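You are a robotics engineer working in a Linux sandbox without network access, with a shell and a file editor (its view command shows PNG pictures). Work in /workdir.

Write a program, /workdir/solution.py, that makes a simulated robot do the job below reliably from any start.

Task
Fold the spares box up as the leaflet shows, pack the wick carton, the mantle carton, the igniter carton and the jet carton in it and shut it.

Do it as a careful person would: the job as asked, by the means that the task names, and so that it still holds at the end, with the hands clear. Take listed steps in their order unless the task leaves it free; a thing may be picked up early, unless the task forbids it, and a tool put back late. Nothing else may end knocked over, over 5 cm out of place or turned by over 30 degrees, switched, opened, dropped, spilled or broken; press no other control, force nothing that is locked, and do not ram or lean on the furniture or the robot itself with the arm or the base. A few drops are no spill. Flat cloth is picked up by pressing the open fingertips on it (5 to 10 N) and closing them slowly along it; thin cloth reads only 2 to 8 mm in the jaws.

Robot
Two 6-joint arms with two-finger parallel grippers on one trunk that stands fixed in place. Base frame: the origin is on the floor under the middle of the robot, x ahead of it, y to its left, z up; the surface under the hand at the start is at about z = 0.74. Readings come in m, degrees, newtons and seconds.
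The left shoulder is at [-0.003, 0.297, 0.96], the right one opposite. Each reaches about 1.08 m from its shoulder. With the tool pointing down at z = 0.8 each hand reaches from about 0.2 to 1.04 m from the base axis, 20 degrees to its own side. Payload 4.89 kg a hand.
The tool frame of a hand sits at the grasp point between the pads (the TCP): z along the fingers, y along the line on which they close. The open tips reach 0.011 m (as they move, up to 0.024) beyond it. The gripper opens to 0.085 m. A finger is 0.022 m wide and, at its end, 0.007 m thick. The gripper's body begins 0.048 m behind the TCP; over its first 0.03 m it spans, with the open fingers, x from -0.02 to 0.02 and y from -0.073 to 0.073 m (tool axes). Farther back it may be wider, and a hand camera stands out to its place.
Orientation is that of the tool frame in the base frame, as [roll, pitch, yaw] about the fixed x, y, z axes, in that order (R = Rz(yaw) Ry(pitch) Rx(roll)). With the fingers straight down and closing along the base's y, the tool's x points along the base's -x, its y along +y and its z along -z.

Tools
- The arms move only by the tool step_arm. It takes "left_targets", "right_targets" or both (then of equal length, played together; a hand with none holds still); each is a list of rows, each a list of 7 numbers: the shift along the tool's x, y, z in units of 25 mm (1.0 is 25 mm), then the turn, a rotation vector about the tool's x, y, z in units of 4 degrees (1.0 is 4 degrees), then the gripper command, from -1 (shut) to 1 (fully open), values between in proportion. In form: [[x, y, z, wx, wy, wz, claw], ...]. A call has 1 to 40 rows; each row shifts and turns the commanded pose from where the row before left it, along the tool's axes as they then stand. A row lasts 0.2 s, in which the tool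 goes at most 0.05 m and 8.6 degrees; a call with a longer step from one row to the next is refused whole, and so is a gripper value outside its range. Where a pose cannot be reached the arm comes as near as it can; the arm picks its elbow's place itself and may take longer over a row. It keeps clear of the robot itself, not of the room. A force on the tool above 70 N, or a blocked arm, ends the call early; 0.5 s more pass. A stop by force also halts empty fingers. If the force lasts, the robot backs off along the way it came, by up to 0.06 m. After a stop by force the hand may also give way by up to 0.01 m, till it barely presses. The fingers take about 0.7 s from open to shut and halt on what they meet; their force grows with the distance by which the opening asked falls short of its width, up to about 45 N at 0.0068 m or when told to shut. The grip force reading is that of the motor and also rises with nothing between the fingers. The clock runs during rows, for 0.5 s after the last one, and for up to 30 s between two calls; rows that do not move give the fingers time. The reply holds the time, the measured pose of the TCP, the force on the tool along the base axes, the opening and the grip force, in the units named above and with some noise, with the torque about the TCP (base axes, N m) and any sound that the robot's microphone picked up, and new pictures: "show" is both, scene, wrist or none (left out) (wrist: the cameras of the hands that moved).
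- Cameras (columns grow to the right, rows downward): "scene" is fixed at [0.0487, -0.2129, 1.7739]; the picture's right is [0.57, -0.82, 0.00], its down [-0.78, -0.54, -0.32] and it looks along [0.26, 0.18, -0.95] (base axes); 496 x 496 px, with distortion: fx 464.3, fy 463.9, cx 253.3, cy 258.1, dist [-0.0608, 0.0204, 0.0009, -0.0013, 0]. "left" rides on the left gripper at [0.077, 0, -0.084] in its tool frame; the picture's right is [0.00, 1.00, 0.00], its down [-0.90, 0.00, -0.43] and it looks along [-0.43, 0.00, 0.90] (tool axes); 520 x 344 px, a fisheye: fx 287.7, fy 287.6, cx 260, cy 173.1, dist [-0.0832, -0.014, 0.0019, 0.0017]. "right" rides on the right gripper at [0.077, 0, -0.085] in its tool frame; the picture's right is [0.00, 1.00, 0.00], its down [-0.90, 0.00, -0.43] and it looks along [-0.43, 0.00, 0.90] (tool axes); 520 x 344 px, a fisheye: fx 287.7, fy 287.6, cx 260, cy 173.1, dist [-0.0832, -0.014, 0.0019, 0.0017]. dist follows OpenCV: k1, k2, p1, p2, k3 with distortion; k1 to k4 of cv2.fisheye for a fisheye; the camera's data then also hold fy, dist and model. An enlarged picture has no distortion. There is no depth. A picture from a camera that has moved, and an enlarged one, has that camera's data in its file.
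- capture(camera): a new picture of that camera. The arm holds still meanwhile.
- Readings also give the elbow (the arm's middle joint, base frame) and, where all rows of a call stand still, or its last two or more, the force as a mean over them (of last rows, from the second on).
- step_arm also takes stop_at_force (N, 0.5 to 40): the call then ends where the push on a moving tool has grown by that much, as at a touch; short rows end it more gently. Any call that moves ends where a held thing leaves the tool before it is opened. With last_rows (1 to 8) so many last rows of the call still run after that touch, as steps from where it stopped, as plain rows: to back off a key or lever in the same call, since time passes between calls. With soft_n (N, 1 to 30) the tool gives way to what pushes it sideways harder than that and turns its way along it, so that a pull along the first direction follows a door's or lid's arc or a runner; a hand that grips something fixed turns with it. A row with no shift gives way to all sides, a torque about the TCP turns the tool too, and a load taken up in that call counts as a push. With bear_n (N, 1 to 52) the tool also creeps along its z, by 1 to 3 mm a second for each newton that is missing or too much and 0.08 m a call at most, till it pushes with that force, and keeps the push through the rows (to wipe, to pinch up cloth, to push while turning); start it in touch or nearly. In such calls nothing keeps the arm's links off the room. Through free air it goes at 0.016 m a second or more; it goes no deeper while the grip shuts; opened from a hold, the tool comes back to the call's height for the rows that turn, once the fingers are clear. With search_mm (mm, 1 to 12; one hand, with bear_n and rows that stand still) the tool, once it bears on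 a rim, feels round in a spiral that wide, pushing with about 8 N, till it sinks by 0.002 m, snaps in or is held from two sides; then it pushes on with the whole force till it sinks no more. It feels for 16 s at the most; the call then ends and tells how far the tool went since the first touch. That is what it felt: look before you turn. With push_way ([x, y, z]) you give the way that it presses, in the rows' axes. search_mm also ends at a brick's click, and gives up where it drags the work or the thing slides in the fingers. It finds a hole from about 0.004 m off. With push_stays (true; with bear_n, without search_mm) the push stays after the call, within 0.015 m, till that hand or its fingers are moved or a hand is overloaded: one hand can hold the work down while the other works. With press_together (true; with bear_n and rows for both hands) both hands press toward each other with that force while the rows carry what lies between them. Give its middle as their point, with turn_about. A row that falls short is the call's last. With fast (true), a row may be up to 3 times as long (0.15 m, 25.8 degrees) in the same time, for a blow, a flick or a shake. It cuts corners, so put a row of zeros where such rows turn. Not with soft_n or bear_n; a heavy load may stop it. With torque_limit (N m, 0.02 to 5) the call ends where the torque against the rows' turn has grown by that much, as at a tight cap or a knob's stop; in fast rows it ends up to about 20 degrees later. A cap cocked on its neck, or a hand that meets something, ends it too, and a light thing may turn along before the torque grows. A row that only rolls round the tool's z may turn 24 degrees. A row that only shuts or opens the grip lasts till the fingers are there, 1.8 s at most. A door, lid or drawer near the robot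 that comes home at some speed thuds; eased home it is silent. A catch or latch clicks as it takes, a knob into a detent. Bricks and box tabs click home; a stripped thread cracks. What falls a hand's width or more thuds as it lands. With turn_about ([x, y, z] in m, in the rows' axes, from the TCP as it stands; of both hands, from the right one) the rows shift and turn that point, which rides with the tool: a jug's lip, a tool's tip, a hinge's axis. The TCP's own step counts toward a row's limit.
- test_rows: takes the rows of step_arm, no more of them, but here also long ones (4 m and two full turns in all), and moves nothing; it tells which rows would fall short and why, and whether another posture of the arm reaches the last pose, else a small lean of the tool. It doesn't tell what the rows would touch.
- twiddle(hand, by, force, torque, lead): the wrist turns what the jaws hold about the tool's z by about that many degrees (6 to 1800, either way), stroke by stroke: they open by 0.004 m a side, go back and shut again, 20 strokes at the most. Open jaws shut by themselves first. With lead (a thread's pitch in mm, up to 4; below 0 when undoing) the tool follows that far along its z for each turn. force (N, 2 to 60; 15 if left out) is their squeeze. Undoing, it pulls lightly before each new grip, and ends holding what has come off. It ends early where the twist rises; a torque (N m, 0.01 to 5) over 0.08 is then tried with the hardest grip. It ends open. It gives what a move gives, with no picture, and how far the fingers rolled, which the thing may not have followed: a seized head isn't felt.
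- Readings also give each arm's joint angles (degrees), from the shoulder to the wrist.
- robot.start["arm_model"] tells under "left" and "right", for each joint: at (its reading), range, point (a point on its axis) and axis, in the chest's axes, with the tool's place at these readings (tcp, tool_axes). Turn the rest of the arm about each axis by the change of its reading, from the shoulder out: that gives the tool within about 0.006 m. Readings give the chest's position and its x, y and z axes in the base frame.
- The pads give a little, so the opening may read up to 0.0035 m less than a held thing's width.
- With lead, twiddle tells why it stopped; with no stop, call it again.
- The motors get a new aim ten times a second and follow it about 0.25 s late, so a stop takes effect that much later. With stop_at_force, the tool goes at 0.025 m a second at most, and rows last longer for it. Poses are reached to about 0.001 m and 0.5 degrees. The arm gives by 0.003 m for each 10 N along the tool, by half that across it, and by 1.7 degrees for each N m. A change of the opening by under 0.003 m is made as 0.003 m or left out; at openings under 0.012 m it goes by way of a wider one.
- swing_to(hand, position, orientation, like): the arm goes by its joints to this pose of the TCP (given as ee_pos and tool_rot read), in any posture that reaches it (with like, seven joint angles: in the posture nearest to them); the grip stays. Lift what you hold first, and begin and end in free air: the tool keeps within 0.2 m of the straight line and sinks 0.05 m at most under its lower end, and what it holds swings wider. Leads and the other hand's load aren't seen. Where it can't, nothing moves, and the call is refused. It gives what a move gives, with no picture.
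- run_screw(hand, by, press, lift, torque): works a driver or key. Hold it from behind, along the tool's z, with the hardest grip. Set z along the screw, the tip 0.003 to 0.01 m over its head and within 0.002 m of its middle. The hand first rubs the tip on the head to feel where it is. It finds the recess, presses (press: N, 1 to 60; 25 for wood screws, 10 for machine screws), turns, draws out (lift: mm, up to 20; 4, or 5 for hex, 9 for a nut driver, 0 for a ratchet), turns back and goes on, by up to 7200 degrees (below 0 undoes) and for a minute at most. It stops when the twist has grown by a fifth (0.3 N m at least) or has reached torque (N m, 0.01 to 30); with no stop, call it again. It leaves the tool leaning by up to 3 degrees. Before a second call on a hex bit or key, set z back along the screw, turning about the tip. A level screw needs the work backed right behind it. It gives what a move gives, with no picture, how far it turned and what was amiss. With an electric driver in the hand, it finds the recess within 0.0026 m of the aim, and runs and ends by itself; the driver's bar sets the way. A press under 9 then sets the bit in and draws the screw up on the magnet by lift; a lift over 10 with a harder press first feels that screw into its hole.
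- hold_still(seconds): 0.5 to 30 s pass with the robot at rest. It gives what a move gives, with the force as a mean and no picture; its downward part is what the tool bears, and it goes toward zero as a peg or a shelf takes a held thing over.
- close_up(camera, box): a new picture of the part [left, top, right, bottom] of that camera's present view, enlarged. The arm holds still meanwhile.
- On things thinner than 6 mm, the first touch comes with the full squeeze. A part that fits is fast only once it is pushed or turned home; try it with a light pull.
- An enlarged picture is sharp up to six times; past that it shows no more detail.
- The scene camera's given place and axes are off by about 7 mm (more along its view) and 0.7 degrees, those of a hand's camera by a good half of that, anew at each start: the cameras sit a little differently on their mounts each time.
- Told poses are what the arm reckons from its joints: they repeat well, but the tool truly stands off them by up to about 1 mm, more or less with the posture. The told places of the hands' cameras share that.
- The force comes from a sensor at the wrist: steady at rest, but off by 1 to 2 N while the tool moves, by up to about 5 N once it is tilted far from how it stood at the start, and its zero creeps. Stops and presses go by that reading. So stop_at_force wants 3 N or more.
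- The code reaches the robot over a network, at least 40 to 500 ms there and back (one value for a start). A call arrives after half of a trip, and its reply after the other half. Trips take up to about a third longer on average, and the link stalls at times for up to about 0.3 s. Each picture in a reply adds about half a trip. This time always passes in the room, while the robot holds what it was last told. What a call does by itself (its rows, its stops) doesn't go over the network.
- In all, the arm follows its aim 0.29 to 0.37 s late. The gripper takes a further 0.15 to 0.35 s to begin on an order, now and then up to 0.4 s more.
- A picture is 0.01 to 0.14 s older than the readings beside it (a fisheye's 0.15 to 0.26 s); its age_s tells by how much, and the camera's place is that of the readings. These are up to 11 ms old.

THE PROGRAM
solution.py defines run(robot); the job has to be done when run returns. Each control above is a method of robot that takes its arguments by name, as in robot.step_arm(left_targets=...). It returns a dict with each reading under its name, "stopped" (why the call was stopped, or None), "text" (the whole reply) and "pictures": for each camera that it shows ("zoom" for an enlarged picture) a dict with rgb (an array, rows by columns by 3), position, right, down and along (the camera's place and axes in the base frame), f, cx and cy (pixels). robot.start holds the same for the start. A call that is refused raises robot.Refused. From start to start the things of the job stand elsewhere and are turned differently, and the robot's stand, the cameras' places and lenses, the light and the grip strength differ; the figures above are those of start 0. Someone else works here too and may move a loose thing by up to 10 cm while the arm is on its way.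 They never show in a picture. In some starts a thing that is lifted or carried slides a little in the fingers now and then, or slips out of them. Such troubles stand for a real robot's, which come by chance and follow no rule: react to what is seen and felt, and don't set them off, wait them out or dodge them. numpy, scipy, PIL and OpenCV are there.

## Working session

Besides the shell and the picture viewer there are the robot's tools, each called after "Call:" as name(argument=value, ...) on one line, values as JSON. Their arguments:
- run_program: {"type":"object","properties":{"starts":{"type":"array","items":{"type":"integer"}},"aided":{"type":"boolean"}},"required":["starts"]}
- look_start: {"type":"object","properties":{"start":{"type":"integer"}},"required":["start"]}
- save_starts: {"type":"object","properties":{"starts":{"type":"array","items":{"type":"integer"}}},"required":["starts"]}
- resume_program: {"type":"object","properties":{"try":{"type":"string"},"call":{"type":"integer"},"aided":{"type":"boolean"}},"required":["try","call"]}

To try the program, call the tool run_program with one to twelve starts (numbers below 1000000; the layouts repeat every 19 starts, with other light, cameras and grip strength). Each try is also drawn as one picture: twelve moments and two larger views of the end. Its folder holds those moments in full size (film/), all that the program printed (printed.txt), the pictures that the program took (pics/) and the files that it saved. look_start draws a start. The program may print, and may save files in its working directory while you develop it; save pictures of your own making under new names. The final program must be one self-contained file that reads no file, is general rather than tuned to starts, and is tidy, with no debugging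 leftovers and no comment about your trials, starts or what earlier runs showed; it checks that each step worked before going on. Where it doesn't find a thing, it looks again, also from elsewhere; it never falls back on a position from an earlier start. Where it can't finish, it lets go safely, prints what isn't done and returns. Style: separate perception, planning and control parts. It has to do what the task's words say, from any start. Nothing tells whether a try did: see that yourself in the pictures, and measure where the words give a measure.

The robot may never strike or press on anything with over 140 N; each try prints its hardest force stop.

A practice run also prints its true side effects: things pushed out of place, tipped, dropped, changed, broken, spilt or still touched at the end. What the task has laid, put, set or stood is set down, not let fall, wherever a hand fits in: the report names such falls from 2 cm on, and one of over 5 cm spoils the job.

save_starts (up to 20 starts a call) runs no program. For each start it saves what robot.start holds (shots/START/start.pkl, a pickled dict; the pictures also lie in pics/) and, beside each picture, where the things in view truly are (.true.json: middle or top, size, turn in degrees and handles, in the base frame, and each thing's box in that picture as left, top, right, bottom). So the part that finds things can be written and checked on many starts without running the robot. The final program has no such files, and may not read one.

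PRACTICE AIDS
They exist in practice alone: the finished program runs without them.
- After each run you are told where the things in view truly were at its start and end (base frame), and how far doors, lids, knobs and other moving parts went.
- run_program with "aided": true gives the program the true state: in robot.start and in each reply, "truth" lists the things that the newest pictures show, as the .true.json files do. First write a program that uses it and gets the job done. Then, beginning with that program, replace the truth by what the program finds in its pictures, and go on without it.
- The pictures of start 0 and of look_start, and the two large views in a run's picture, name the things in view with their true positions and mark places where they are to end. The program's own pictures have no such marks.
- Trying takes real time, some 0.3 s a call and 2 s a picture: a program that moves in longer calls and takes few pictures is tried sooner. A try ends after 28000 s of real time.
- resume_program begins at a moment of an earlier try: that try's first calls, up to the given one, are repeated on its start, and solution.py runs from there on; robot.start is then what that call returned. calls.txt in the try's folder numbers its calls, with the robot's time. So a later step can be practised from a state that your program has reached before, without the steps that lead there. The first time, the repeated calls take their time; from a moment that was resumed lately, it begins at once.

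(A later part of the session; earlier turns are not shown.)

```bash
cd /workdir; cat dev/harness.py dev/dry.py dev/vw.py dev/pv.py dev/layouts.py solution.py; ls runs
```

```text
"""Development wrapper: logs every call, saves pictures with the truth, checkpoints the job's state."""
import sys,os,pickle,time,traceback,glob,builtins
sys.path[:0]=['/workdir/src','/workdir/dev']
import e_job,d_control,c_planning
from e_job import *
import layouts
LOG=open('log.txt','a')
def log(*a): LOG.write(' '.join(str(x) for x in a)+'\n'); LOG.flush()
fm=lambda v,k=1:'('+','.join(f'{x*k:.1f}' for x in v)+')'
NAMES={'lid flap':'flap','left lid wing':'left wing','right lid wing':'right wing'}
SH={'right side':'RS','left side':'LS','right front ear':'RF','left front ear':'LF','right back ear':'RB','left back ear':'LB','front wall':'FW','wall top':'WT','inner wall':'IW','back wall':'BW','lid':'LID','flap':'FL','left wing':'LW','right wing':'RW'}
class Spy:
    def __init__(s,robot): s.r=robot; s.n=0; s.T={}; s.fresh={}; s.start=robot.start; s.Refused=robot.Refused; s.job=None; s.clock=0; s.take(robot.start); s.watch=()
    def take(s,r):
        if r.get('truth'): s.fresh={t['name']:t for t in r['truth']}; s.T.update(s.fresh)
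        s.clock=r.get('clock',s.clock)
    def __getattr__(s,name):
        def call(**kw):
            watch=name=='step_arm' and any(f.name in s.watch for f in traceback.extract_stack()[-4:])
            r=getattr(s.r,name)(**kw,**({'show':'both'} if watch else {})); s.n+=1; s.take(r)
            if name=='step_arm':
                fr=[f for f in traceback.extract_stack()[:-1] if 'src/' in f.filename and f.name not in('move','go','go_both','<lambda>')]
                o=f"#{s.n} "+'.'.join(f.name for f in fr[-2:])+f':{fr[-1].lineno}' if fr else f'#{s.n}'
                for h in HANDS:
                    F=np.array(r[h+'_contact_force'])
                    if h+'_targets' in kw:
                        p=np.array(r[h+'_ee_pos']); p=s.job.box.place.local(p) if s.job and s.job.box else p
                        o+=f" {h[0].upper()}[{len(kw[h+'_targets'])}] p={fm(p,1000)} F={fm(F)} g={r[h+'_finger_gap']*1000:.1f}/{r[h+'_grip_force']:.0f}"
                    elif np.linalg.norm(F)>6: o+=f" |{h[0]}F={fm(F)}"
                ex=[l[:150] for l in r['text'].split('\n') if l.startswith('heard') or 'out of reach' in l]
                log(o,(r['stopped'] or '')[:70],*ex)
                if watch: b=true_box(s,s.job.box); log('       seen',show(b))
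            return r
        return call
def true_angles(T): return {NAMES.get(n[11:],n[11:]):t['now'] for n,t in T.items() if 'now' in t}
def true_box(spy,box):
    box=box.bent(true_angles(spy.fresh)); Fr=box.frames(); A=[];Q=[]
    for n,t in spy.fresh.items():
        k=NAMES.get(n[11:],n[11:])
        if 'pivot' in t and (k in('back wall','lid','flap')+WINGS if box.rocked else True):
            R,tt=Fr[k]; A.append((R@PANELS[k].hinge+tt)[:2]); Q.append(t['pivot'][:2])
    if len(A)<3: return box
    A=np.array(A);Q=np.array(Q); a=A-A.mean(0);q=Q-Q.mean(0)
    yaw=np.degrees(np.arctan2((a[:,0]*q[:,1]-a[:,1]*q[:,0]).sum(),(a*q).sum()))
    return replace(box,place=Place(*(Q.mean(0)-turn(Z,yaw)[:2,:2]@A.mean(0)),yaw))
def show(b): return f"({b.place.x:.4f},{b.place.y:.4f},{b.place.yaw:.1f}) "+' '.join(f"{v}={b.angles[k]:.0f}" for k,v in SH.items() if abs(b.angles[k])>=.5)
def record(spy,hand,picture,poses):
    os.makedirs('views',exist_ok=True); b=spy.job.box
    d=dict(hand=hand,picture={**picture,'rgb':cv2.imencode('.png',picture['rgb'])[1]},poses={h:tuple(p) for h,p in poses.items()},truth=spy.fresh,step=spy.step,
           guess=b and (tuple(b.place),b.angles,b.rocked),caller=[f.name for f in traceback.extract_stack() if 'src/' in f.filename])
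    pickle.dump(d,open(f'views/{spy.n:04d}.pkl','wb'))
class TruthEyes:
    def __init__(s,spy): s.spy=spy
    def view(s,hand,picture,poses): record(s.spy,hand,picture,poses)
    def survey(s,scene,views):
        k=int(os.getcwd().split('start')[-1]) if 'start' in os.getcwd() else None
        T=s.spy.T; c=np.array(T['spares box']['centre'][:2]); k=min(range(19),key=lambda k:np.linalg.norm(np.array(layouts.truth(k)['spares box']['centre'][:2])-c))
        scene.__dict__.update(layouts.true_scene(k,{**layouts.truth(k),**T}).__dict__); scene.box=true_box(s.spy,scene.box)
    def calibrate(s,views,box): return true_box(s.spy,box)
    def fit_box(s,view,box,panels):
        b=true_box(s.spy,box); log('     TRUE',show(b),'moved',fm(box.place.local(b.place.origin)[:2],1000),'' if all(any(NAMES.get(n[11:],n[11:])==p for n in s.spy.fresh) for p in panels) else 'STALE'); return b
    def find_carton(s,view,name): t=s.spy.T[name+' carton']; return Place(*t['centre'][:2],t['yaw'])
def timed(mod,name):
    f=getattr(mod,name)
    def g(*a,**k):
        t=time.time(); r=f(*a,**k); dt=time.time()-t
        if name=='choose_place': log('   PLACE',a[1][0],fm(r[0][:2],1000),round(r[0][2],1),'room',round(r[1]*1000),f'{dt:.0f}s')
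        elif name=='best_way': log('   WAY',[w is r[0] for w in a[0]].index(True),'room',round(r[1]*1000))
        elif dt>1: log('   slow',name,round(dt,1))
        return r
    setattr(mod,name,g)
for n in('choose_place','best_way','free_path'): timed(e_job,n)
def main(robot,aided_eyes=True,resume=None,stop_before=None,patch=None,watch=()):
    spy=Spy(robot); spy.watch=watch; job=Job(spy); spy.job=job; t0=time.time(); skip=None
    if resume:
        st=pickle.load(open(glob.glob('/workdir/runs/'+resume[0]+'*/state_%d.pkl'%resume[1])[0],'rb')); skip=st['step']; spy.n+=resume[1]; spy.T.update(st['T'])
        job.__dict__.update(st['job']); job.hands.aims=st['aims']; job.hands.holds=st['holds']
    if aided_eyes: job.eyes=TruthEyes(spy)
    if patch: patch(job,spy)
    try:
        for name,step in job.steps():
            if skip and name!=skip: continue
            skip=None; spy.step=name
            if stop_before and stop_before in name: break
            log(f'=== {name} (call {spy.n}, clock {spy.clock:.0f}, real {time.time()-t0:.0f})')
            pickle.dump(dict(step=name,T=spy.T,aims=job.hands.aims,holds=job.hands.holds,job={k:v for k,v in job.__dict__.items() if k not in('hands','eyes') or k=='eyes' and not aided_eyes}),open(f'state_{spy.n}.pkl','wb'))
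            step()
    except Exception as e:
        log(traceback.format_exc()); print('FAILED',spy.step,repr(e))
    log(f'=== end (call {spy.n}, clock {spy.clock:.0f}, real {time.time()-t0:.0f})')
"""Kinematic dry run of the job (no physics): finds planning failures and plain bugs."""
import sys,os,time,traceback; os.makedirs('/tmp/dry%d'%os.getpid(),exist_ok=True); os.chdir('/tmp/dry%d'%os.getpid())
sys.path[:0]=['/workdir/dev']
import harness; from harness import *
class Mock:
    class Refused(Exception): pass
    def __init__(s,k):
        s.start=layouts.start(k); s.clock=0; s.worst=(1,''); s.calls=0
        s.P={h:Pose(np.array(s.start[h+'_ee_pos']),Rotation.from_euler('xyz',s.start[h+'_tool_rot'],degrees=True).as_matrix(),.085) for h in HANDS}
    def frames(s):
        f=sys._getframe(); o={}
        while f: o.setdefault(f.f_code.co_name,f.f_locals); f=f.f_back
        return o
    def reply(s,stopped=None):
        r={'text':'heard: click, click','stopped':stopped,'clock':s.clock}; fr=s.frames(); s.calls+=1
        for h,p in s.P.items():
            F=np.zeros(3); gap=p.gap
            if 'press' in fr and fr['press']['hand']==h: F[2]=max(0,(fr['press']['pose'].p-p.p)[2])*3000
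            if 'lever_up' in fr and fr['lever_up']['hand']==h and 'go' in fr and 'floor' in fr['lever_up']: F=fr['lever_up']['out']*14
            if gap==0 and 'slide' in fr: gap=.003
            if gap==0 and ('fold_front' in fr or 'shut' in fr or 'pinch_home' in fr): gap=.0095
            r.update({h+'_ee_pos':p.p,h+'_tool_rot':Rotation.from_matrix(p.R).as_euler('xyz',degrees=True),h+'_finger_gap':gap,h+'_contact_force':F,h+'_grip_force':15})
        return r
    def hold_still(s,seconds): s.clock+=seconds; return s.reply()
    def capture(s,camera): return {**s.reply(),'pictures':{camera:None}}
    def step_arm(s,stop_at_force=None,**kw):
        n={len(v) for v in kw.values()}; assert len(n)==1 and 0<max(n)<=40; L={h:[] for h in HANDS}
        for i in range(max(n)):
            for h in HANDS:
                if h+'_targets' in kw:
                    q=np.array(kw[h+'_targets'][i]); p=s.P[h]; assert np.linalg.norm(q[:3])<=2 and np.linalg.norm(q[3:6])*4<=8.6 and abs(q[6])<=1,q
                    s.P[h]=Pose(p.p+p.R@q[:3]*.025,p.R@Rotation.from_rotvec(np.radians(q[3:6]*4)).as_matrix(),round((q[6]+1)/2*.085,5))
                L[h].append(s.P[h])
        A=[Arm(h,stack(L[h])) for h in HANDS]; sc=s.frames().get('main',{})['job'].scene; bl=[b for b in (sc.leaflet,) if b]
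        for tag,v in (('between',room_between(*A).min()),*[(h,own_room(a,bl).min()) for h,a in zip(HANDS,A)]):
            if v<s.worst[0]: s.worst=(round(float(v),4),tag,[f'{f.name}:{f.lineno}' for f in traceback.extract_stack() if 'e_job' in f.filename][:3])
        s.clock+=.2*max(n)+.7
        return s.reply('touch' if stop_at_force and stop_at_force>10 else None)
class DryEyes(harness.TruthEyes):
    def view(s,*a): pass
    def survey(s,scene,views): scene.__dict__.update(layouts.true_scene(K).__dict__); s.sc=layouts.true_scene(K)
    def calibrate(s,views,box): harness.log('calib views',len(views)); return box
    def fit_box(s,view,box,panels): return box
    def find_carton(s,view,name): return s.sc.cartons[name].place
harness.TruthEyes=DryEyes
for K in map(int,sys.argv[1:]):
    harness.LOG=open(f'/tmp/dry_{K}.txt','w'); m=Mock(K); t=time.time(); harness.main(m)
    print(K,'calls',m.calls,'clock',round(m.clock),'cpu',round(time.time()-t),m.worst,'slides',open(f'/tmp/dry_{K}.txt').read().count('PLACE'),flush=True)
"""Loads saved views."""
import pickle,glob,sys,cv2,numpy as np
sys.path[:0]=['/workdir/src','/workdir/dev']
def load(f):
    d=pickle.load(open(f,'rb')); d['picture']['rgb']=cv2.imdecode(d['picture']['rgb'],cv2.IMREAD_COLOR); d['file']=f; d['n']=int(f[-8:-4]); return d
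def views(run): return [load(f) for f in sorted(glob.glob(f'/workdir/runs/{run}/views/*.pkl'))]
def sheet(ims,cols,name='v/m.png',scale=1,labels=None):
    ims=[cv2.resize(i,None,fx=scale,fy=scale,interpolation=cv2.INTER_AREA if scale<1 else cv2.INTER_CUBIC) if scale!=1 else i.copy() for i in ims]
    ims=[np.dstack([i]*3) if i.ndim==2 else i for i in ims]
    for i,l in zip(ims,labels or []): cv2.putText(i,str(l),(3,14),0,.45,(0,255,0),1)
    while len(ims)%cols: ims.append(np.zeros_like(ims[0]))
    cv2.imwrite('/workdir/'+name,np.vstack([np.hstack(ims[i:i+cols]) for i in range(0,len(ims),cols)])[...,::-1])
import sys,os; sys.path[:0]=['/workdir/dev','/workdir/src']; os.chdir('/tmp')
from vw import *; from b_perception import *; import harness
class S: pass
def truebox(v):
    s=S(); s.fresh={t:x for t,x in v['truth'].items()}; g=v['guess']; return harness.true_box(s,Box(Place(*g[0]),dict(g[1]),g[2]))
def mk(v,m=None): return View(v['hand'],v['picture'],{h:Pose(*p) for h,p in v['poses'].items()},np.zeros(6) if m is None else m)
def draw(v,view,box,k=2,reach=6):
    im=v['picture']['rgb'].copy(); im[np.isnan(view.light)]//=3; im=cv2.resize(im,None,fx=k,fy=k,interpolation=cv2.INTER_CUBIC)
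    e=visible_edges(box,view.eye); p,n,o,E=evidence(view,box,e,reach); c=lambda q:tuple(((q+.5)*k-.5).round().astype(int))
    for i in range(len(p)):
        t=n[i][::-1]*[1,-1]*4; cv2.line(im,c(p[i]-t),c(p[i]+t),(0,255,255) if e.fluted[i] else (0,0,255),1)
        if np.nanmax(np.r_[E[i],0])>.1: j=np.nanargmax(E[i]); cv2.circle(im,c(p[i]+o[j]*n[i]),2,(0,255,0) if E[i,j]>.5 else (255,0,0),-1)
    return im
if __name__=='__main__':
    ims=[]
    for run,n in (('042_start14',15),('042_start14',99),('042_start14',232),('042_start14',306)):
        v=load(f'/workdir/runs/{run}/views/{n:04d}.pkl'); ims.append(draw(v,mk(v),truebox(v)))
    sheet(ims,2,scale=.8)
import json,glob,pickle,numpy as np
def truth(k):
    T={}
    for f in glob.glob(f'/workdir/shots/{k}/pics/*.true.json'):
        for t in json.load(open(f))['things']: T[t['name']]=t
    return T
def start(k): return pickle.load(open(f'/workdir/shots/{k}/start.pkl','rb'))
EDGE=[.185,.254,.236,.227,.21,.224,.19,.272,.293,.245,.22,.185,.248,.19,.176,.23,.22,.224,.33]
def true_scene(k,T=None):
    from a_geometry import Scene,Box,Place,Block,CARTONS,LEAFLET_WIDTH,LEAFLET_DEPTH,LEAFLET_HEIGHT,LEAFLET_LEAN,BOARD_SIZE
    T=T or truth(k%19); P=lambda t:Place(*t['centre'][:2],t['yaw'])
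    lf=T.get('spares box leaflet',{'centre':[.762,-.045],'yaw':-88})
    C={n:Block(P(T[n+' carton']),CARTONS[n],.028) for n in CARTONS if n+' carton' in T}
    if 'spares board' in T: b=P(T['spares board'])
    else:
        c=np.array([x.place for x in C.values()]); b=Place(*((np.array(C['wick'].place[:2])+C['jet'].place[:2])/2),c[0,2])
    return Scene(Box(P(T['spares box'])),Block(P(lf),(LEAFLET_WIDTH,.193),LEAFLET_HEIGHT,LEAFLET_LEAN),Block(b,BOARD_SIZE,.011),C,EDGE[k%19])
import sys; sys.path.insert(0,'/workdir/dev')
import harness
def run(robot): harness.main(robot,watch=('shut',))
002_start1
003_start1
004_start1
005_start1
006_start1
007_start1
008_start1
009_start1
010_start1
011_start1
012_start1
013_start1
014_start1
015_start1
016_start1
017_start1
018_start1
019_start1
020_start1
021_start1
022_start1
023_start1
024_start1
025_start1
026_start1
027_start1
028_start1
029_start1
030_start1
031_start1
032_start1
033_start1
034_start1
035_start1
036_start1
037_start1
038_start1
039_start1
040_start1
041_start1
042_start11
042_start14
042_start6
```

```bash
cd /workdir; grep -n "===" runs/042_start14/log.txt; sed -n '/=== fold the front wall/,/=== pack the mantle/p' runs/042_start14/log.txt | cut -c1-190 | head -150
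```

```text
1:=== find the things (call 1, clock 1, real 0)
15:=== fold the right side (call 22, clock 51, real 43)
39:=== fold the left side (call 45, clock 121, real 156)
80:=== fold the left back ear (call 82, clock 236, real 328)
98:=== fold the right back ear (call 99, clock 280, real 395)
106:=== fold the left front ear (call 106, clock 306, real 439)
137:=== fold the right front ear (call 134, clock 399, real 561)
145:=== fold the front wall (call 141, clock 422, real 601)
171:=== fold the back wall, the wings and the flap (call 165, clock 490, real 720)
262:=== pack the igniter carton (call 256, clock 780, real 1137)
272:=== pack the wick carton (call 266, clock 806, real 1166)
282:=== pack the mantle carton (call 276, clock 830, real 1194)
292:=== pack the jet carton (call 286, clock 854, real 1218)
302:=== shut the lid (call 296, clock 880, real 1247)
361:=== end (call 333, clock 1008, real 1467)
=== fold the front wall (call 141, clock 422, real 601)
   WAY 1 room 25
#142 fold_front.travel:37 |lF=(-1.0,0.6,40.4) R[16] p=(1.7,-204.4,103.4) F=(0.5,0.6,-0.2) g=30.0/0 
#143 fold_front.lever_up:129 |lF=(-1.0,0.2,40.3) R[2] p=(0.3,-202.2,52.1) F=(0.2,0.2,-0.4) g=30.0/0 
#144 lever_up.approach:95 |lF=(-0.7,0.7,40.6) R[3] p=(0.9,-202.6,24.8) F=(0.2,-0.1,0.2) g=30.0/0 
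#145 fold_front.lever_up:132 |lF=(-0.5,0.4,39.6) R[4] p=(1.2,-202.2,23.5) F=(-1.1,-2.4,6.5) g=30.0/1 
#146 fold_front.lever_up:136 |lF=(-0.8,0.9,40.1) R[5] p=(0.7,-194.9,23.7) F=(2.3,-5.6,3.2) g=30.0/0 
#147 fold_front.lever_up:136 |lF=(-0.7,1.3,39.9) R[3] p=(0.9,-194.6,23.7) F=(3.4,-11.1,4.0) g=30.0/0 
#148 fold_front.lever_up:143 |lF=(-1.7,3.0,39.8) R[40] p=(-10.0,-173.8,68.2) F=(3.4,-4.9,0.1) g=29.6/0 
#149 fold_front.lever_up:143 |lF=(-1.3,3.1,40.0) R[14] p=(-10.5,-160.5,81.3) F=(2.4,-3.7,0.6) g=29.6/0 
#150 fold_front:190 |lF=(-1.3,3.2,40.2) R[35] p=(-0.3,-76.8,69.1) F=(0.6,-2.9,3.9) g=30.0/0 
#151 fold_front:191 |lF=(-1.4,2.6,40.2) R[15] p=(-1.2,-84.9,66.9) F=(-1.3,0.0,3.0) g=33.1/1 
#152 fold_front:192 |lF=(-1.2,2.8,40.0) R[11] p=(-0.6,-84.0,35.6) F=(-0.5,1.7,4.9) g=33.1/1 
#153 fold_front:193 |lF=(-1.0,3.1,40.0) R[6] p=(-0.4,-86.9,33.4) F=(1.1,-1.5,4.8) g=24.7/5 
#154 fold_front:195 |lF=(-1.1,2.7,39.9) R[3] p=(-0.4,-90.3,33.7) F=(0.3,-6.5,1.3) g=18.6/31 
#155 fold_front:195 |lF=(-1.5,3.2,39.8) R[3] p=(-0.4,-94.0,34.6) F=(2.9,-7.7,-3.5) g=9.1/30 
#156 fold_front:198 |lF=(-1.6,3.3,40.1) R[4] p=(-0.4,-94.1,34.6) F=(2.4,-4.0,1.1) g=9.1/31 
#157 fold_front.grip:90 |lF=(-1.2,3.2,40.2) R[5] p=(-0.8,-94.4,34.8) F=(0.0,0.1,0.3) g=30.0/0 
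#158 fold_front.lift_off:118 |lF=(-1.7,3.0,40.1) R[6] p=(-1.8,-94.4,95.5) F=(0.5,0.0,0.1) g=30.0/0 
#159 fold_front.grip:90 |lF=(-1.1,2.8,40.1) R[5] p=(-1.4,-94.0,95.7) F=(0.8,-0.2,-0.1) g=0.0/29 
#160 fold_front:203 |lF=(-1.3,3.1,40.1) R[3] p=(0.4,-91.9,77.2) F=(0.0,0.0,0.4) g=0.0/28 
#161 fold_front:204 |lF=(-1.3,-1.2,6.8) R[3] p=(0.9,-90.2,67.0) F=(0.7,-0.1,1.9) g=0.0/29 stopped in row 3 (right hand): the force on the tool changed by as muc heard: click, click
#162 fold_front.after_stop:86 L[5] p=(5.2,56.6,26.9) F=(-3.4,3.5,39.6) g=0.0/28 
#163 rise.lift_off:118 |lF=(-3.4,3.3,39.7) R[5] p=(-0.1,-90.4,99.6) F=(0.4,0.4,-0.3) g=0.0/28 
#164 view.travel:37 |lF=(-1.0,2.2,39.3) R[9] p=(8.9,30.9,255.0) F=(0.6,0.3,0.2) g=85.1/0 
     TRUE (0.3698,0.3012,15.7) RS=90 LS=90 RF=90 LF=90 RB=83 LB=84 FW=89 WT=94 IW=85 moved (0.3,-0.8) 
=== fold the back wall, the wings and the flap (call 165, clock 490, real 720)
#166 rise.park:45 |lF=(-1.1,2.0,39.4) R[33] p=(-90.8,-723.5,318.0) F=(0.3,0.3,0.2) g=0.0/30 
#167 rise.lift_off:118 L[7] p=(4.5,57.6,98.5) F=(-0.1,1.1,-0.3) g=0.0/30 
   PLACE lid panels (419.8,196.8) -16.3 room 15 4s
   WAY 2 room 20
#168 look.park:45 L[24] p=(198.8,150.2,320.2) F=(0.0,0.1,-0.1) g=0.0/31 
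#169 view.travel:37 R[30] p=(-73.0,-1.5,313.3) F=(0.0,-0.4,0.2) g=85.1/0 
     TRUE (0.3698,0.3012,15.7) RS=90 LS=90 RF=90 LF=90 RB=83 LB=84 FW=89 WT=94 IW=85 moved (-0.0,-0.0) 
#171 slide.travel:37 R[20] p=(91.2,-0.2,101.6) F=(0.3,0.1,0.0) g=39.9/0 
#172 slide.approach:95 R[5] p=(91.2,-0.3,31.1) F=(0.0,0.6,-0.2) g=39.9/0 
#173 slide.grip:90 R[5] p=(91.2,-0.3,31.2) F=(0.2,0.3,-0.1) g=2.7/32 
#174 make_room.slide:138 R[17] p=(97.5,-162.3,33.9) F=(0.2,0.2,-0.6) g=2.7/33 
#175 slide.grip:90 R[5] p=(91.4,0.2,33.9) F=(0.2,0.3,-0.2) g=30.0/0 
#176 rise.lift_off:118 R[7] p=(91.8,0.2,100.4) F=(0.0,0.1,-0.1) g=30.0/0 
#177 view.travel:37 R[15] p=(25.9,126.4,254.1) F=(0.2,0.2,0.2) g=85.1/0 
     TRUE (0.4198,0.1973,-16.4) RS=90 LS=90 RF=90 LF=90 RB=83 LB=84 FW=89 WT=94 IW=85 moved (-0.1,0.5) 
   WAY 0 room 15
#179 fold_lid_panels.park:45 R[32] p=(229.3,-576.1,318.9) F=(0.4,0.8,0.0) g=0.0/27 
#180 hold.travel:37 L[24] p=(-0.6,278.4,107.0) F=(0.2,1.4,-0.2) g=0.0/31 
#181 hold.press:101 L[2] p=(1.0,278.4,76.9) F=(0.2,1.7,0.2) g=0.0/31 
#182 press.approach:95 L[4] p=(0.5,278.4,32.9) F=(0.4,1.1,0.1) g=0.0/30 
#183 hold.press:105 L[7] p=(0.8,278.4,27.3) F=(-0.3,0.4,10.6) g=0.0/28 
#184 hold.press:105 L[5] p=(0.7,278.6,27.0) F=(-1.8,-1.4,25.2) g=0.0/28 
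#185 hold.press:109 L[3] p=(0.7,278.5,27.0) F=(-0.7,0.4,24.9) g=0.0/28 
#186 view.travel:37 |lF=(-0.3,-0.1,25.1) R[29] p=(24.0,45.1,254.0) F=(0.6,0.0,0.6) g=85.1/0 
     TRUE (0.4199,0.1973,-16.4) RS=90 LS=90 RF=90 LF=90 RB=83 LB=84 FW=89 WT=94 IW=85 moved (0.0,0.1) 
#188 fold_lid_panels.travel:37 |lF=(-0.9,0.3,25.0) R[15] p=(-0.2,-121.0,114.6) F=(0.9,0.2,0.3) g=39.9/0 
#189 fold_lid_panels.approach:95 |lF=(-0.5,0.3,25.0) R[5] p=(0.3,-121.8,34.6) F=(0.6,-0.3,0.0) g=39.9/0 
#190 fold_lid_panels:217 |lF=(-0.5,0.7,24.2) R[6] p=(-0.3,-108.8,34.1) F=(-2.2,-10.8,2.8) g=39.9/0 
#191 fold_lid_panels:218 |lF=(0.0,1.2,24.4) R[40] p=(-0.6,5.1,201.2) F=(0.7,-4.5,7.3) g=40.3/1 
#192 fold_lid_panels:218 |lF=(-0.3,1.4,24.5) R[21] p=(-0.7,101.1,218.8) F=(1.4,-1.8,7.4) g=40.3/1 
#194 fold_lid_panels:220 |lF=(-0.2,1.2,24.5) R[40] p=(-0.7,-99.1,143.7) F=(0.6,-0.3,-0.1) g=39.9/0 
#195 fold_lid_panels:220 |lF=(-0.5,0.8,24.8) R[4] p=(-1.2,-111.3,150.1) F=(0.1,0.2,0.3) g=39.9/0 
#196 view.travel:37 |lF=(-0.4,1.0,24.6) R[16] p=(26.7,64.7,308.7) F=(0.3,0.0,0.4) g=84.7/0 
     TRUE (0.4198,0.1978,-16.5) RS=90 LS=90 RF=90 LF=90 RB=83 LB=84 FW=89 WT=94 IW=85 BW=31 moved (-0.2,0.4) 
#198 hold.travel:37 |lF=(-0.2,0.7,24.6) R[11] p=(-34.6,165.4,108.0) F=(0.4,-0.6,1.7) g=0.0/30 
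#199 hold.press:101 |lF=(-0.2,1.2,25.4) R[2] p=(-34.8,164.6,78.4) F=(0.0,-0.4,1.8) g=0.0/30 
#200 press.approach:95 |lF=(-0.5,1.1,24.7) R[4] p=(-34.5,164.9,34.1) F=(0.7,-0.3,1.8) g=0.0/30 
#201 hold.press:105 |lF=(-0.1,1.3,24.3) R[7] p=(-34.2,164.6,27.4) F=(0.2,-0.5,6.3) g=0.0/30 
#202 hold.press:105 |lF=(0.7,1.4,23.4) R[6] p=(-33.9,164.4,26.7) F=(-3.0,-3.7,18.6) g=0.0/31 
#203 hold.press:105 |lF=(0.6,1.7,22.7) R[6] p=(-34.0,164.3,26.3) F=(-6.1,-7.2,33.8) g=0.0/30 
#204 hold.press:105 |lF=(1.1,1.8,22.0) R[4] p=(-33.9,164.2,26.2) F=(-7.0,-8.3,38.7) g=0.0/30 
#205 hold.press:109 |lF=(0.7,2.0,22.3) R[3] p=(-34.0,164.1,26.2) F=(-4.2,-3.6,37.9) g=0.0/30 
#206 rise.lift_off:118 L[7] p=(1.4,278.3,100.0) F=(-0.1,1.4,-0.5) g=0.0/31 |rF=(-4.6,-4.0,38.2) 
#207 view.travel:37 L[20] p=(24.7,209.6,302.3) F=(0.5,0.3,-0.6) g=85.1/0 |rF=(-5.1,-4.2,38.6) 
     TRUE (0.4198,0.1978,-16.5) RS=90 LS=90 RF=90 LF=90 RB=83 LB=84 FW=89 WT=94 IW=85 BW=31 moved (-0.0,0.0) 
#209 crease.travel:37 L[11] p=(-140.4,239.3,102.9) F=(0.4,0.0,0.6) g=29.6/0 |rF=(-5.0,-4.3,38.5) 
#210 crease.lever_up:129 L[2] p=(-138.9,239.3,51.9) F=(0.3,0.1,-0.2) g=29.6/0 |rF=(-5.3,-4.3,38.6) 
#211 lever_up.approach:95 L[3] p=(-139.0,238.8,25.2) F=(-0.5,0.2,0.3) g=29.6/0 |rF=(-4.7,-4.3,38.3) 
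#212 crease.lever_up:132 L[4] p=(-138.8,239.5,23.4) F=(-1.1,-1.3,10.0) g=30.0/1 |rF=(-4.3,-3.4,38.1) 
#213 crease.lever_up:136 L[5] p=(-131.9,239.4,23.6) F=(-5.6,2.8,0.0) g=29.6/0 |rF=(-4.7,-3.8,38.3) 
#214 crease.lever_up:136 L[3] p=(-131.0,238.3,23.6) F=(-12.4,6.0,1.4) g=29.6/0 |rF=(-4.4,-3.7,38.2) 
#215 crease.lever_up:143 L[28] p=(-118.8,244.4,45.9) F=(-9.2,4.2,0.6) g=30.0/0 |rF=(0.1,-2.0,37.2) 
#216 fold_lid_panels.crease:163 L[12] p=(-97.6,240.5,46.7) F=(-6.7,2.5,2.0) g=29.6/0 |rF=(0.0,-2.1,37.4) 
#218 fold_lid_panels.crease:165 L[10] p=(-111.2,240.3,102.6) F=(0.2,-0.1,-0.5) g=30.0/0 |rF=(0.5,-2.4,37.6) 
#219 view.travel:37 L[10] p=(22.9,209.8,302.4) F=(-0.4,0.1,-0.4) g=85.1/0 |rF=(-0.1,-1.7,37.3) 
     TRUE (0.4201,0.1981,-16.9) RS=90 LS=90 RF=90 LF=90 RB=83 LB=84 FW=89 WT=94 IW=85 BW=31 LW=52 moved (-1.8,0.3) 
#221 crease.travel:37 L[11] p=(140.5,239.7,102.1) F=(0.1,0.1,0.1) g=29.6/0 |rF=(-0.1,-1.7,37.1) 
#222 crease.lever_up:129 L[2] p=(138.7,238.9,52.2) F=(0.5,0.1,-0.1) g=29.6/0 |rF=(-0.3,-2.2,37.6) 
#223 lever_up.approach:95 L[3] p=(138.7,238.3,24.8) F=(0.4,0.2,0.6) g=29.6/0 |rF=(-0.1,-1.9,37.4) 
#224 crease.lever_up:132 L[4] p=(139.2,239.3,23.5) F=(-3.1,0.2,6.5) g=29.6/0 |rF=(0.2,-1.7,37.1) 
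#225 crease.lever_up:136 L[5] p=(131.6,239.6,23.4) F=(5.1,-1.6,0.6) g=29.6/0 |rF=(-0.1,-2.0,37.2) 
#226 crease.lever_up:136 L[3] p=(131.2,239.6,23.8) F=(12.6,-4.5,-0.8) g=29.6/0 |rF=(-0.8,-1.9,37.5) 
#227 crease.lever_up:143 L[28] p=(119.2,246.4,45.8) F=(10.8,-1.1,1.2) g=29.6/0 |rF=(-1.2,-0.2,37.5) 
#228 fold_lid_panels.crease:163 L[12] p=(97.3,241.2,48.3) F=(7.0,-1.0,4.3) g=29.6/0 |rF=(-0.8,-0.2,36.9) 
#230 fold_lid_panels.crease:165 L[10] p=(111.2,240.6,102.3) F=(0.3,0.0,-0.3) g=29.6/0 |rF=(-0.7,-0.6,37.5) 
#231 view.travel:37 L[10] p=(19.3,208.4,301.5) F=(0.3,-0.3,-0.3) g=85.1/0 |rF=(-0.9,-0.4,37.2) 
     TRUE (0.4207,0.1986,-16.4) RS=90 LS=90 RF=90 LF=90 RB=83 LB=84 FW=89 WT=94 IW=86 BW=31 LW=52 RW=52 moved (2.2,0.7) 
#233 crease.travel:37 L[10] p=(-2.4,373.6,102.6) F=(0.3,-0.4,0.1) g=30.4/0 |rF=(-0.9,-0.7,36.9) 
#234 crease.lever_up:129 L[2] p=(-0.1,370.9,52.5) F=(0.3,-0.2,0.5) g=30.4/0 |rF=(-1.2,-0.9,37.4) 
#235 lever_up.approach:95 L[3] p=(0.1,370.9,25.9) F=(0.1,-0.3,0.1) g=30.4/0 |rF=(-1.1,-0.2,37.3) 
#236 crease.lever_up:132 L[4] p=(-1.1,370.7,23.4) F=(-0.5,0.2,6.1) g=30.4/0 |rF=(-0.4,-0.1,37.0) 
#237 crease.lever_up:136 L[5] p=(-1.3,363.9,23.3) F=(1.5,7.0,1.0) g=30.4/0 |rF=(-0.9,-0.7,37.3) 
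#238 crease.lever_up:136 L[3] p=(-1.3,363.4,23.6) F=(3.7,14.8,-0.5) g=30.0/0 |rF=(-1.2,-1.2,37.5) 
#239 crease.lever_up:143 L[27] p=(4.9,352.2,45.9) F=(4.8,10.5,4.8) g=30.4/1 |rF=(-0.9,-2.1,37.6) 
#240 fold_lid_panels.crease:163 L[12] p=(-0.0,310.3,29.0) F=(1.0,2.9,8.7) g=30.4/0 |rF=(-0.9,-1.3,37.3) 
#242 fold_lid_panels.crease:165 L[10] p=(-0.3,343.7,101.1) F=(0.1,0.1,-0.6) g=30.4/0 |rF=(-0.7,-1.7,37.4) 
#243 view.travel:37 L[11] p=(22.2,195.2,301.6) F=(0.5,-0.1,-0.7) g=85.1/0 |rF=(-0.9,-1.5,36.9) 
     TRUE (0.4201,0.1980,-16.7) RS=90 LS=90 RF=90 LF=90 RB=83 LB=84 FW=89 WT=94 IW=86 BW=31 FL=102 LW=52 RW=52 moved (-0.4,0.6) 
#245 fold_lid_panels.travel:37 L[20] p=(0.0,268.1,108.5) F=(0.4,0.6,-0.1) g=0.0/29 |rF=(-0.8,-1.6,37.0) 
#246 fold_lid_panels:230 L[8] p=(0.0,269.0,29.0) F=(-0.6,0.6,5.5) g=0.0/28 |rF=(-0.8,-1.3,36.7) 
#247 fold_lid_panels.lift_off:118 |lF=(-1.4,-0.2,7.4) R[9] p=(-33.0,164.3,175.7) F=(0.7,-0.6,1.1) g=0.0/31 
#248 fold_lid_panels.travel:37 |lF=(-1.4,0.0,7.5) R[15] p=(-0.3,90.3,143.3) F=(0.7,0.1,-0.2) g=0.0/30 
#249 fold_lid_panels:236 |lF=(-1.4,-0.1,7.2) R[14] p=(-0.0,2.0,81.3) F=(0.8,-0.3,0.0) g=0.0/30 
#250 fold_lid_panels:237 L[17] p=(-0.1,244.1,115.3) F=(0.4,0.9,-0.4) g=0.0/29 R[17] p=(-0.2,-12.1,26.8) F=(0.0,-1.3,3.5) g=0.0/28 
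#251 fold_lid_panels:239 L[8] p=(-0.0,204.8,158.9) F=(0.7,1.5,-0.3) g=0.0/28 
#252 fold_lid_panels.lift_off:118 L[7] p=(0.1,204.4,238.5) F=(0.5,0.3,-0.7) g=0.0/29 
#253 rise.lift_off:118 R[7] p=(0.0,-12.1,99.7) F=(0.3,-0.2,-0.3) g=0.0/30 
#254 look.park:45 L[13] p=(9.9,318.0,320.6) F=(0.2,-0.2,-0.4) g=0.0/28 
#255 view.travel:37 R[15] p=(23.2,95.5,302.6) F=(0.7,-0.2,-0.1) g=85.1/0 
     TRUE (0.4201,0.1973,-16.7) RS=90 LS=90 RF=90 LF=90 RB=83 LB=83 FW=89 WT=94 IW=86 BW=28 LID=-1 FL=101 LW=52 RW=52 moved (0.3,-0.7) 
=== pack the igniter carton (call 256, clock 780, real 1137)
#257 view.travel:37 R[19] p=(42.3,-328.1,128.2) F=(0.8,0.0,0.2) g=85.1/0 
#259 pack.travel:37 R[4] p=(23.1,-334.9,101.6) F=(0.4,-0.2,-0.2) g=52.4/0 
#260 pack.approach:95 R[5] p=(22.9,-335.0,36.1) F=(0.5,-0.6,0.1) g=52.4/0 
#261 pack.grip:90 R[5] p=(22.8,-335.0,36.3) F=(0.0,-0.4,1.0) g=31.5/10 
#262 pack:258 R[4] p=(22.4,-334.9,91.7) F=(0.6,-0.1,-0.6) g=31.5/10 
#263 pack:259 R[16] p=(-1.0,55.6,90.3) F=(0.3,-0.3,-0.4) g=31.5/10 
#264 pack:260 R[7] p=(-1.0,56.2,28.4) F=(0.4,0.0,3.5) g=31.5/10 
#265 pack.grip:90 R[5] p=(-0.9,56.1,26.0) F=(0.2,-0.5,0.0) g=39.1/0 
#266 rise.lift_off:118 R[7] p=(-1.9,56.1,98.1) F=(0.5,-0.1,-0.3) g=39.1/0 
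=== pack the wick carton (call 266, clock 806, real 1166)
#267 view.travel:37 R[12] p=(5.2,-194.7,129.8) F=(0.7,0.1,-0.3) g=85.1/0 
#269 pack.travel:37 R[4] p=(-14.5,-200.5,101.7) F=(0.6,-0.3,0.0) g=46.4/0 
#270 pack.approach:95 R[5] p=(-13.9,-202.0,36.5) F=(0.5,-0.2,0.3) g=46.4/0 
#271 pack.grip:90 R[5] p=(-13.9,-202.0,36.7) F=(-0.2,-0.7,1.3) g=25.5/18 
#272 pack:258 R[4] p=(-14.3,-200.6,92.4) F=(0.7,-0.3,-0.5) g=25.5/17 
#273 pack:259 R[10] p=(5.1,10.5,92.0) F=(0.2,-0.5,-0.7) g=25.5/18 
#274 pack:260 R[7] p=(4.8,10.6,28.9) F=(0.0,0.0,0.9) g=25.5/18 
#275 pack.grip:90 R[5] p=(5.0,10.9,28.0) F=(0.6,-0.5,0.3) g=32.7/0 
#276 rise.lift_off:118 R[7] p=(4.8,11.4,100.1) F=(0.8,-0.5,-0.4) g=32.7/0 
=== pack the mantle carton (call 276, clock 830, real 1194)
```

```bash
cd /workdir; ls runs/042_start14/views | tr '\n' ' '; ls /tmp/*.py /tmp/*.pkl; cat /tmp/t3.py; cat runs/042_start14/printed.txt | tail -20
```

```text
0006.pkl 0008.pkl 0011.pkl 0013.pkl 0015.pkl 0017.pkl 0019.pkl 0022.pkl 0032.pkl 0045.pkl 0050.pkl 0058.pkl 0068.pkl 0082.pkl 0092.pkl 0099.pkl 0106.pkl 0110.pkl 0118.pkl 0127.pkl 0134.pkl 0141.pkl 0165.pkl 0170.pkl 0178.pkl 0187.pkl 0197.pkl 0208.pkl 0220.pkl 0232.pkl 0244.pkl 0256.pkl 0258.pkl 0268.pkl 0278.pkl 0288.pkl 0298.pkl 0306.pkl 0308.pkl 0332.pkl /tmp/a.py
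/tmp/b.py
/tmp/col.py
/tmp/maps.pkl
/tmp/mounts.pkl
/tmp/t.py
/tmp/t1.py
/tmp/t2.py
/tmp/t3.py
/tmp/t4.py
/tmp/t5.py
/tmp/t6.py
import sys,time; sys.path[:0]=['/workdir/dev']
from pv import *
from harness import SH
M=pickle.load(open('/tmp/mounts.pkl','rb')); rng=np.random.default_rng(0)
def err(b,t): d=t.place.local(b.place.origin); return '%5.1f %5.1f %5.2f'%(d[0]*1000,d[1]*1000,wrap(b.place.yaw-t.place.yaw))
for run in sys.argv[1:]:
    for v in views(run):
        if 'look' not in v['caller']: continue
        w=mk(v,M[run][v['hand']]); T=truebox(v); g=v['guess']; b=Box(Place(*(np.array(g[0])+rng.normal(size=3)*(.003,.003,.7))),dict(g[1]),g[2]); t=time.time()
        free=[n for n in PANELS if abs(b.angles[n])>10]
        b=align([w],b,free,12); s=support([w],b)
        o=' '.join(f'{SH[n]}{b.angles[n]-T.angles[n]:+.0f}' for n in free if abs(b.angles[n]-T.angles[n])>2.5)
        print(v['n'],v['hand'][0],v['step'][-12:],err(b,T),'%.2f/%d'%(s[0]/s[1],s[1]),o)
```

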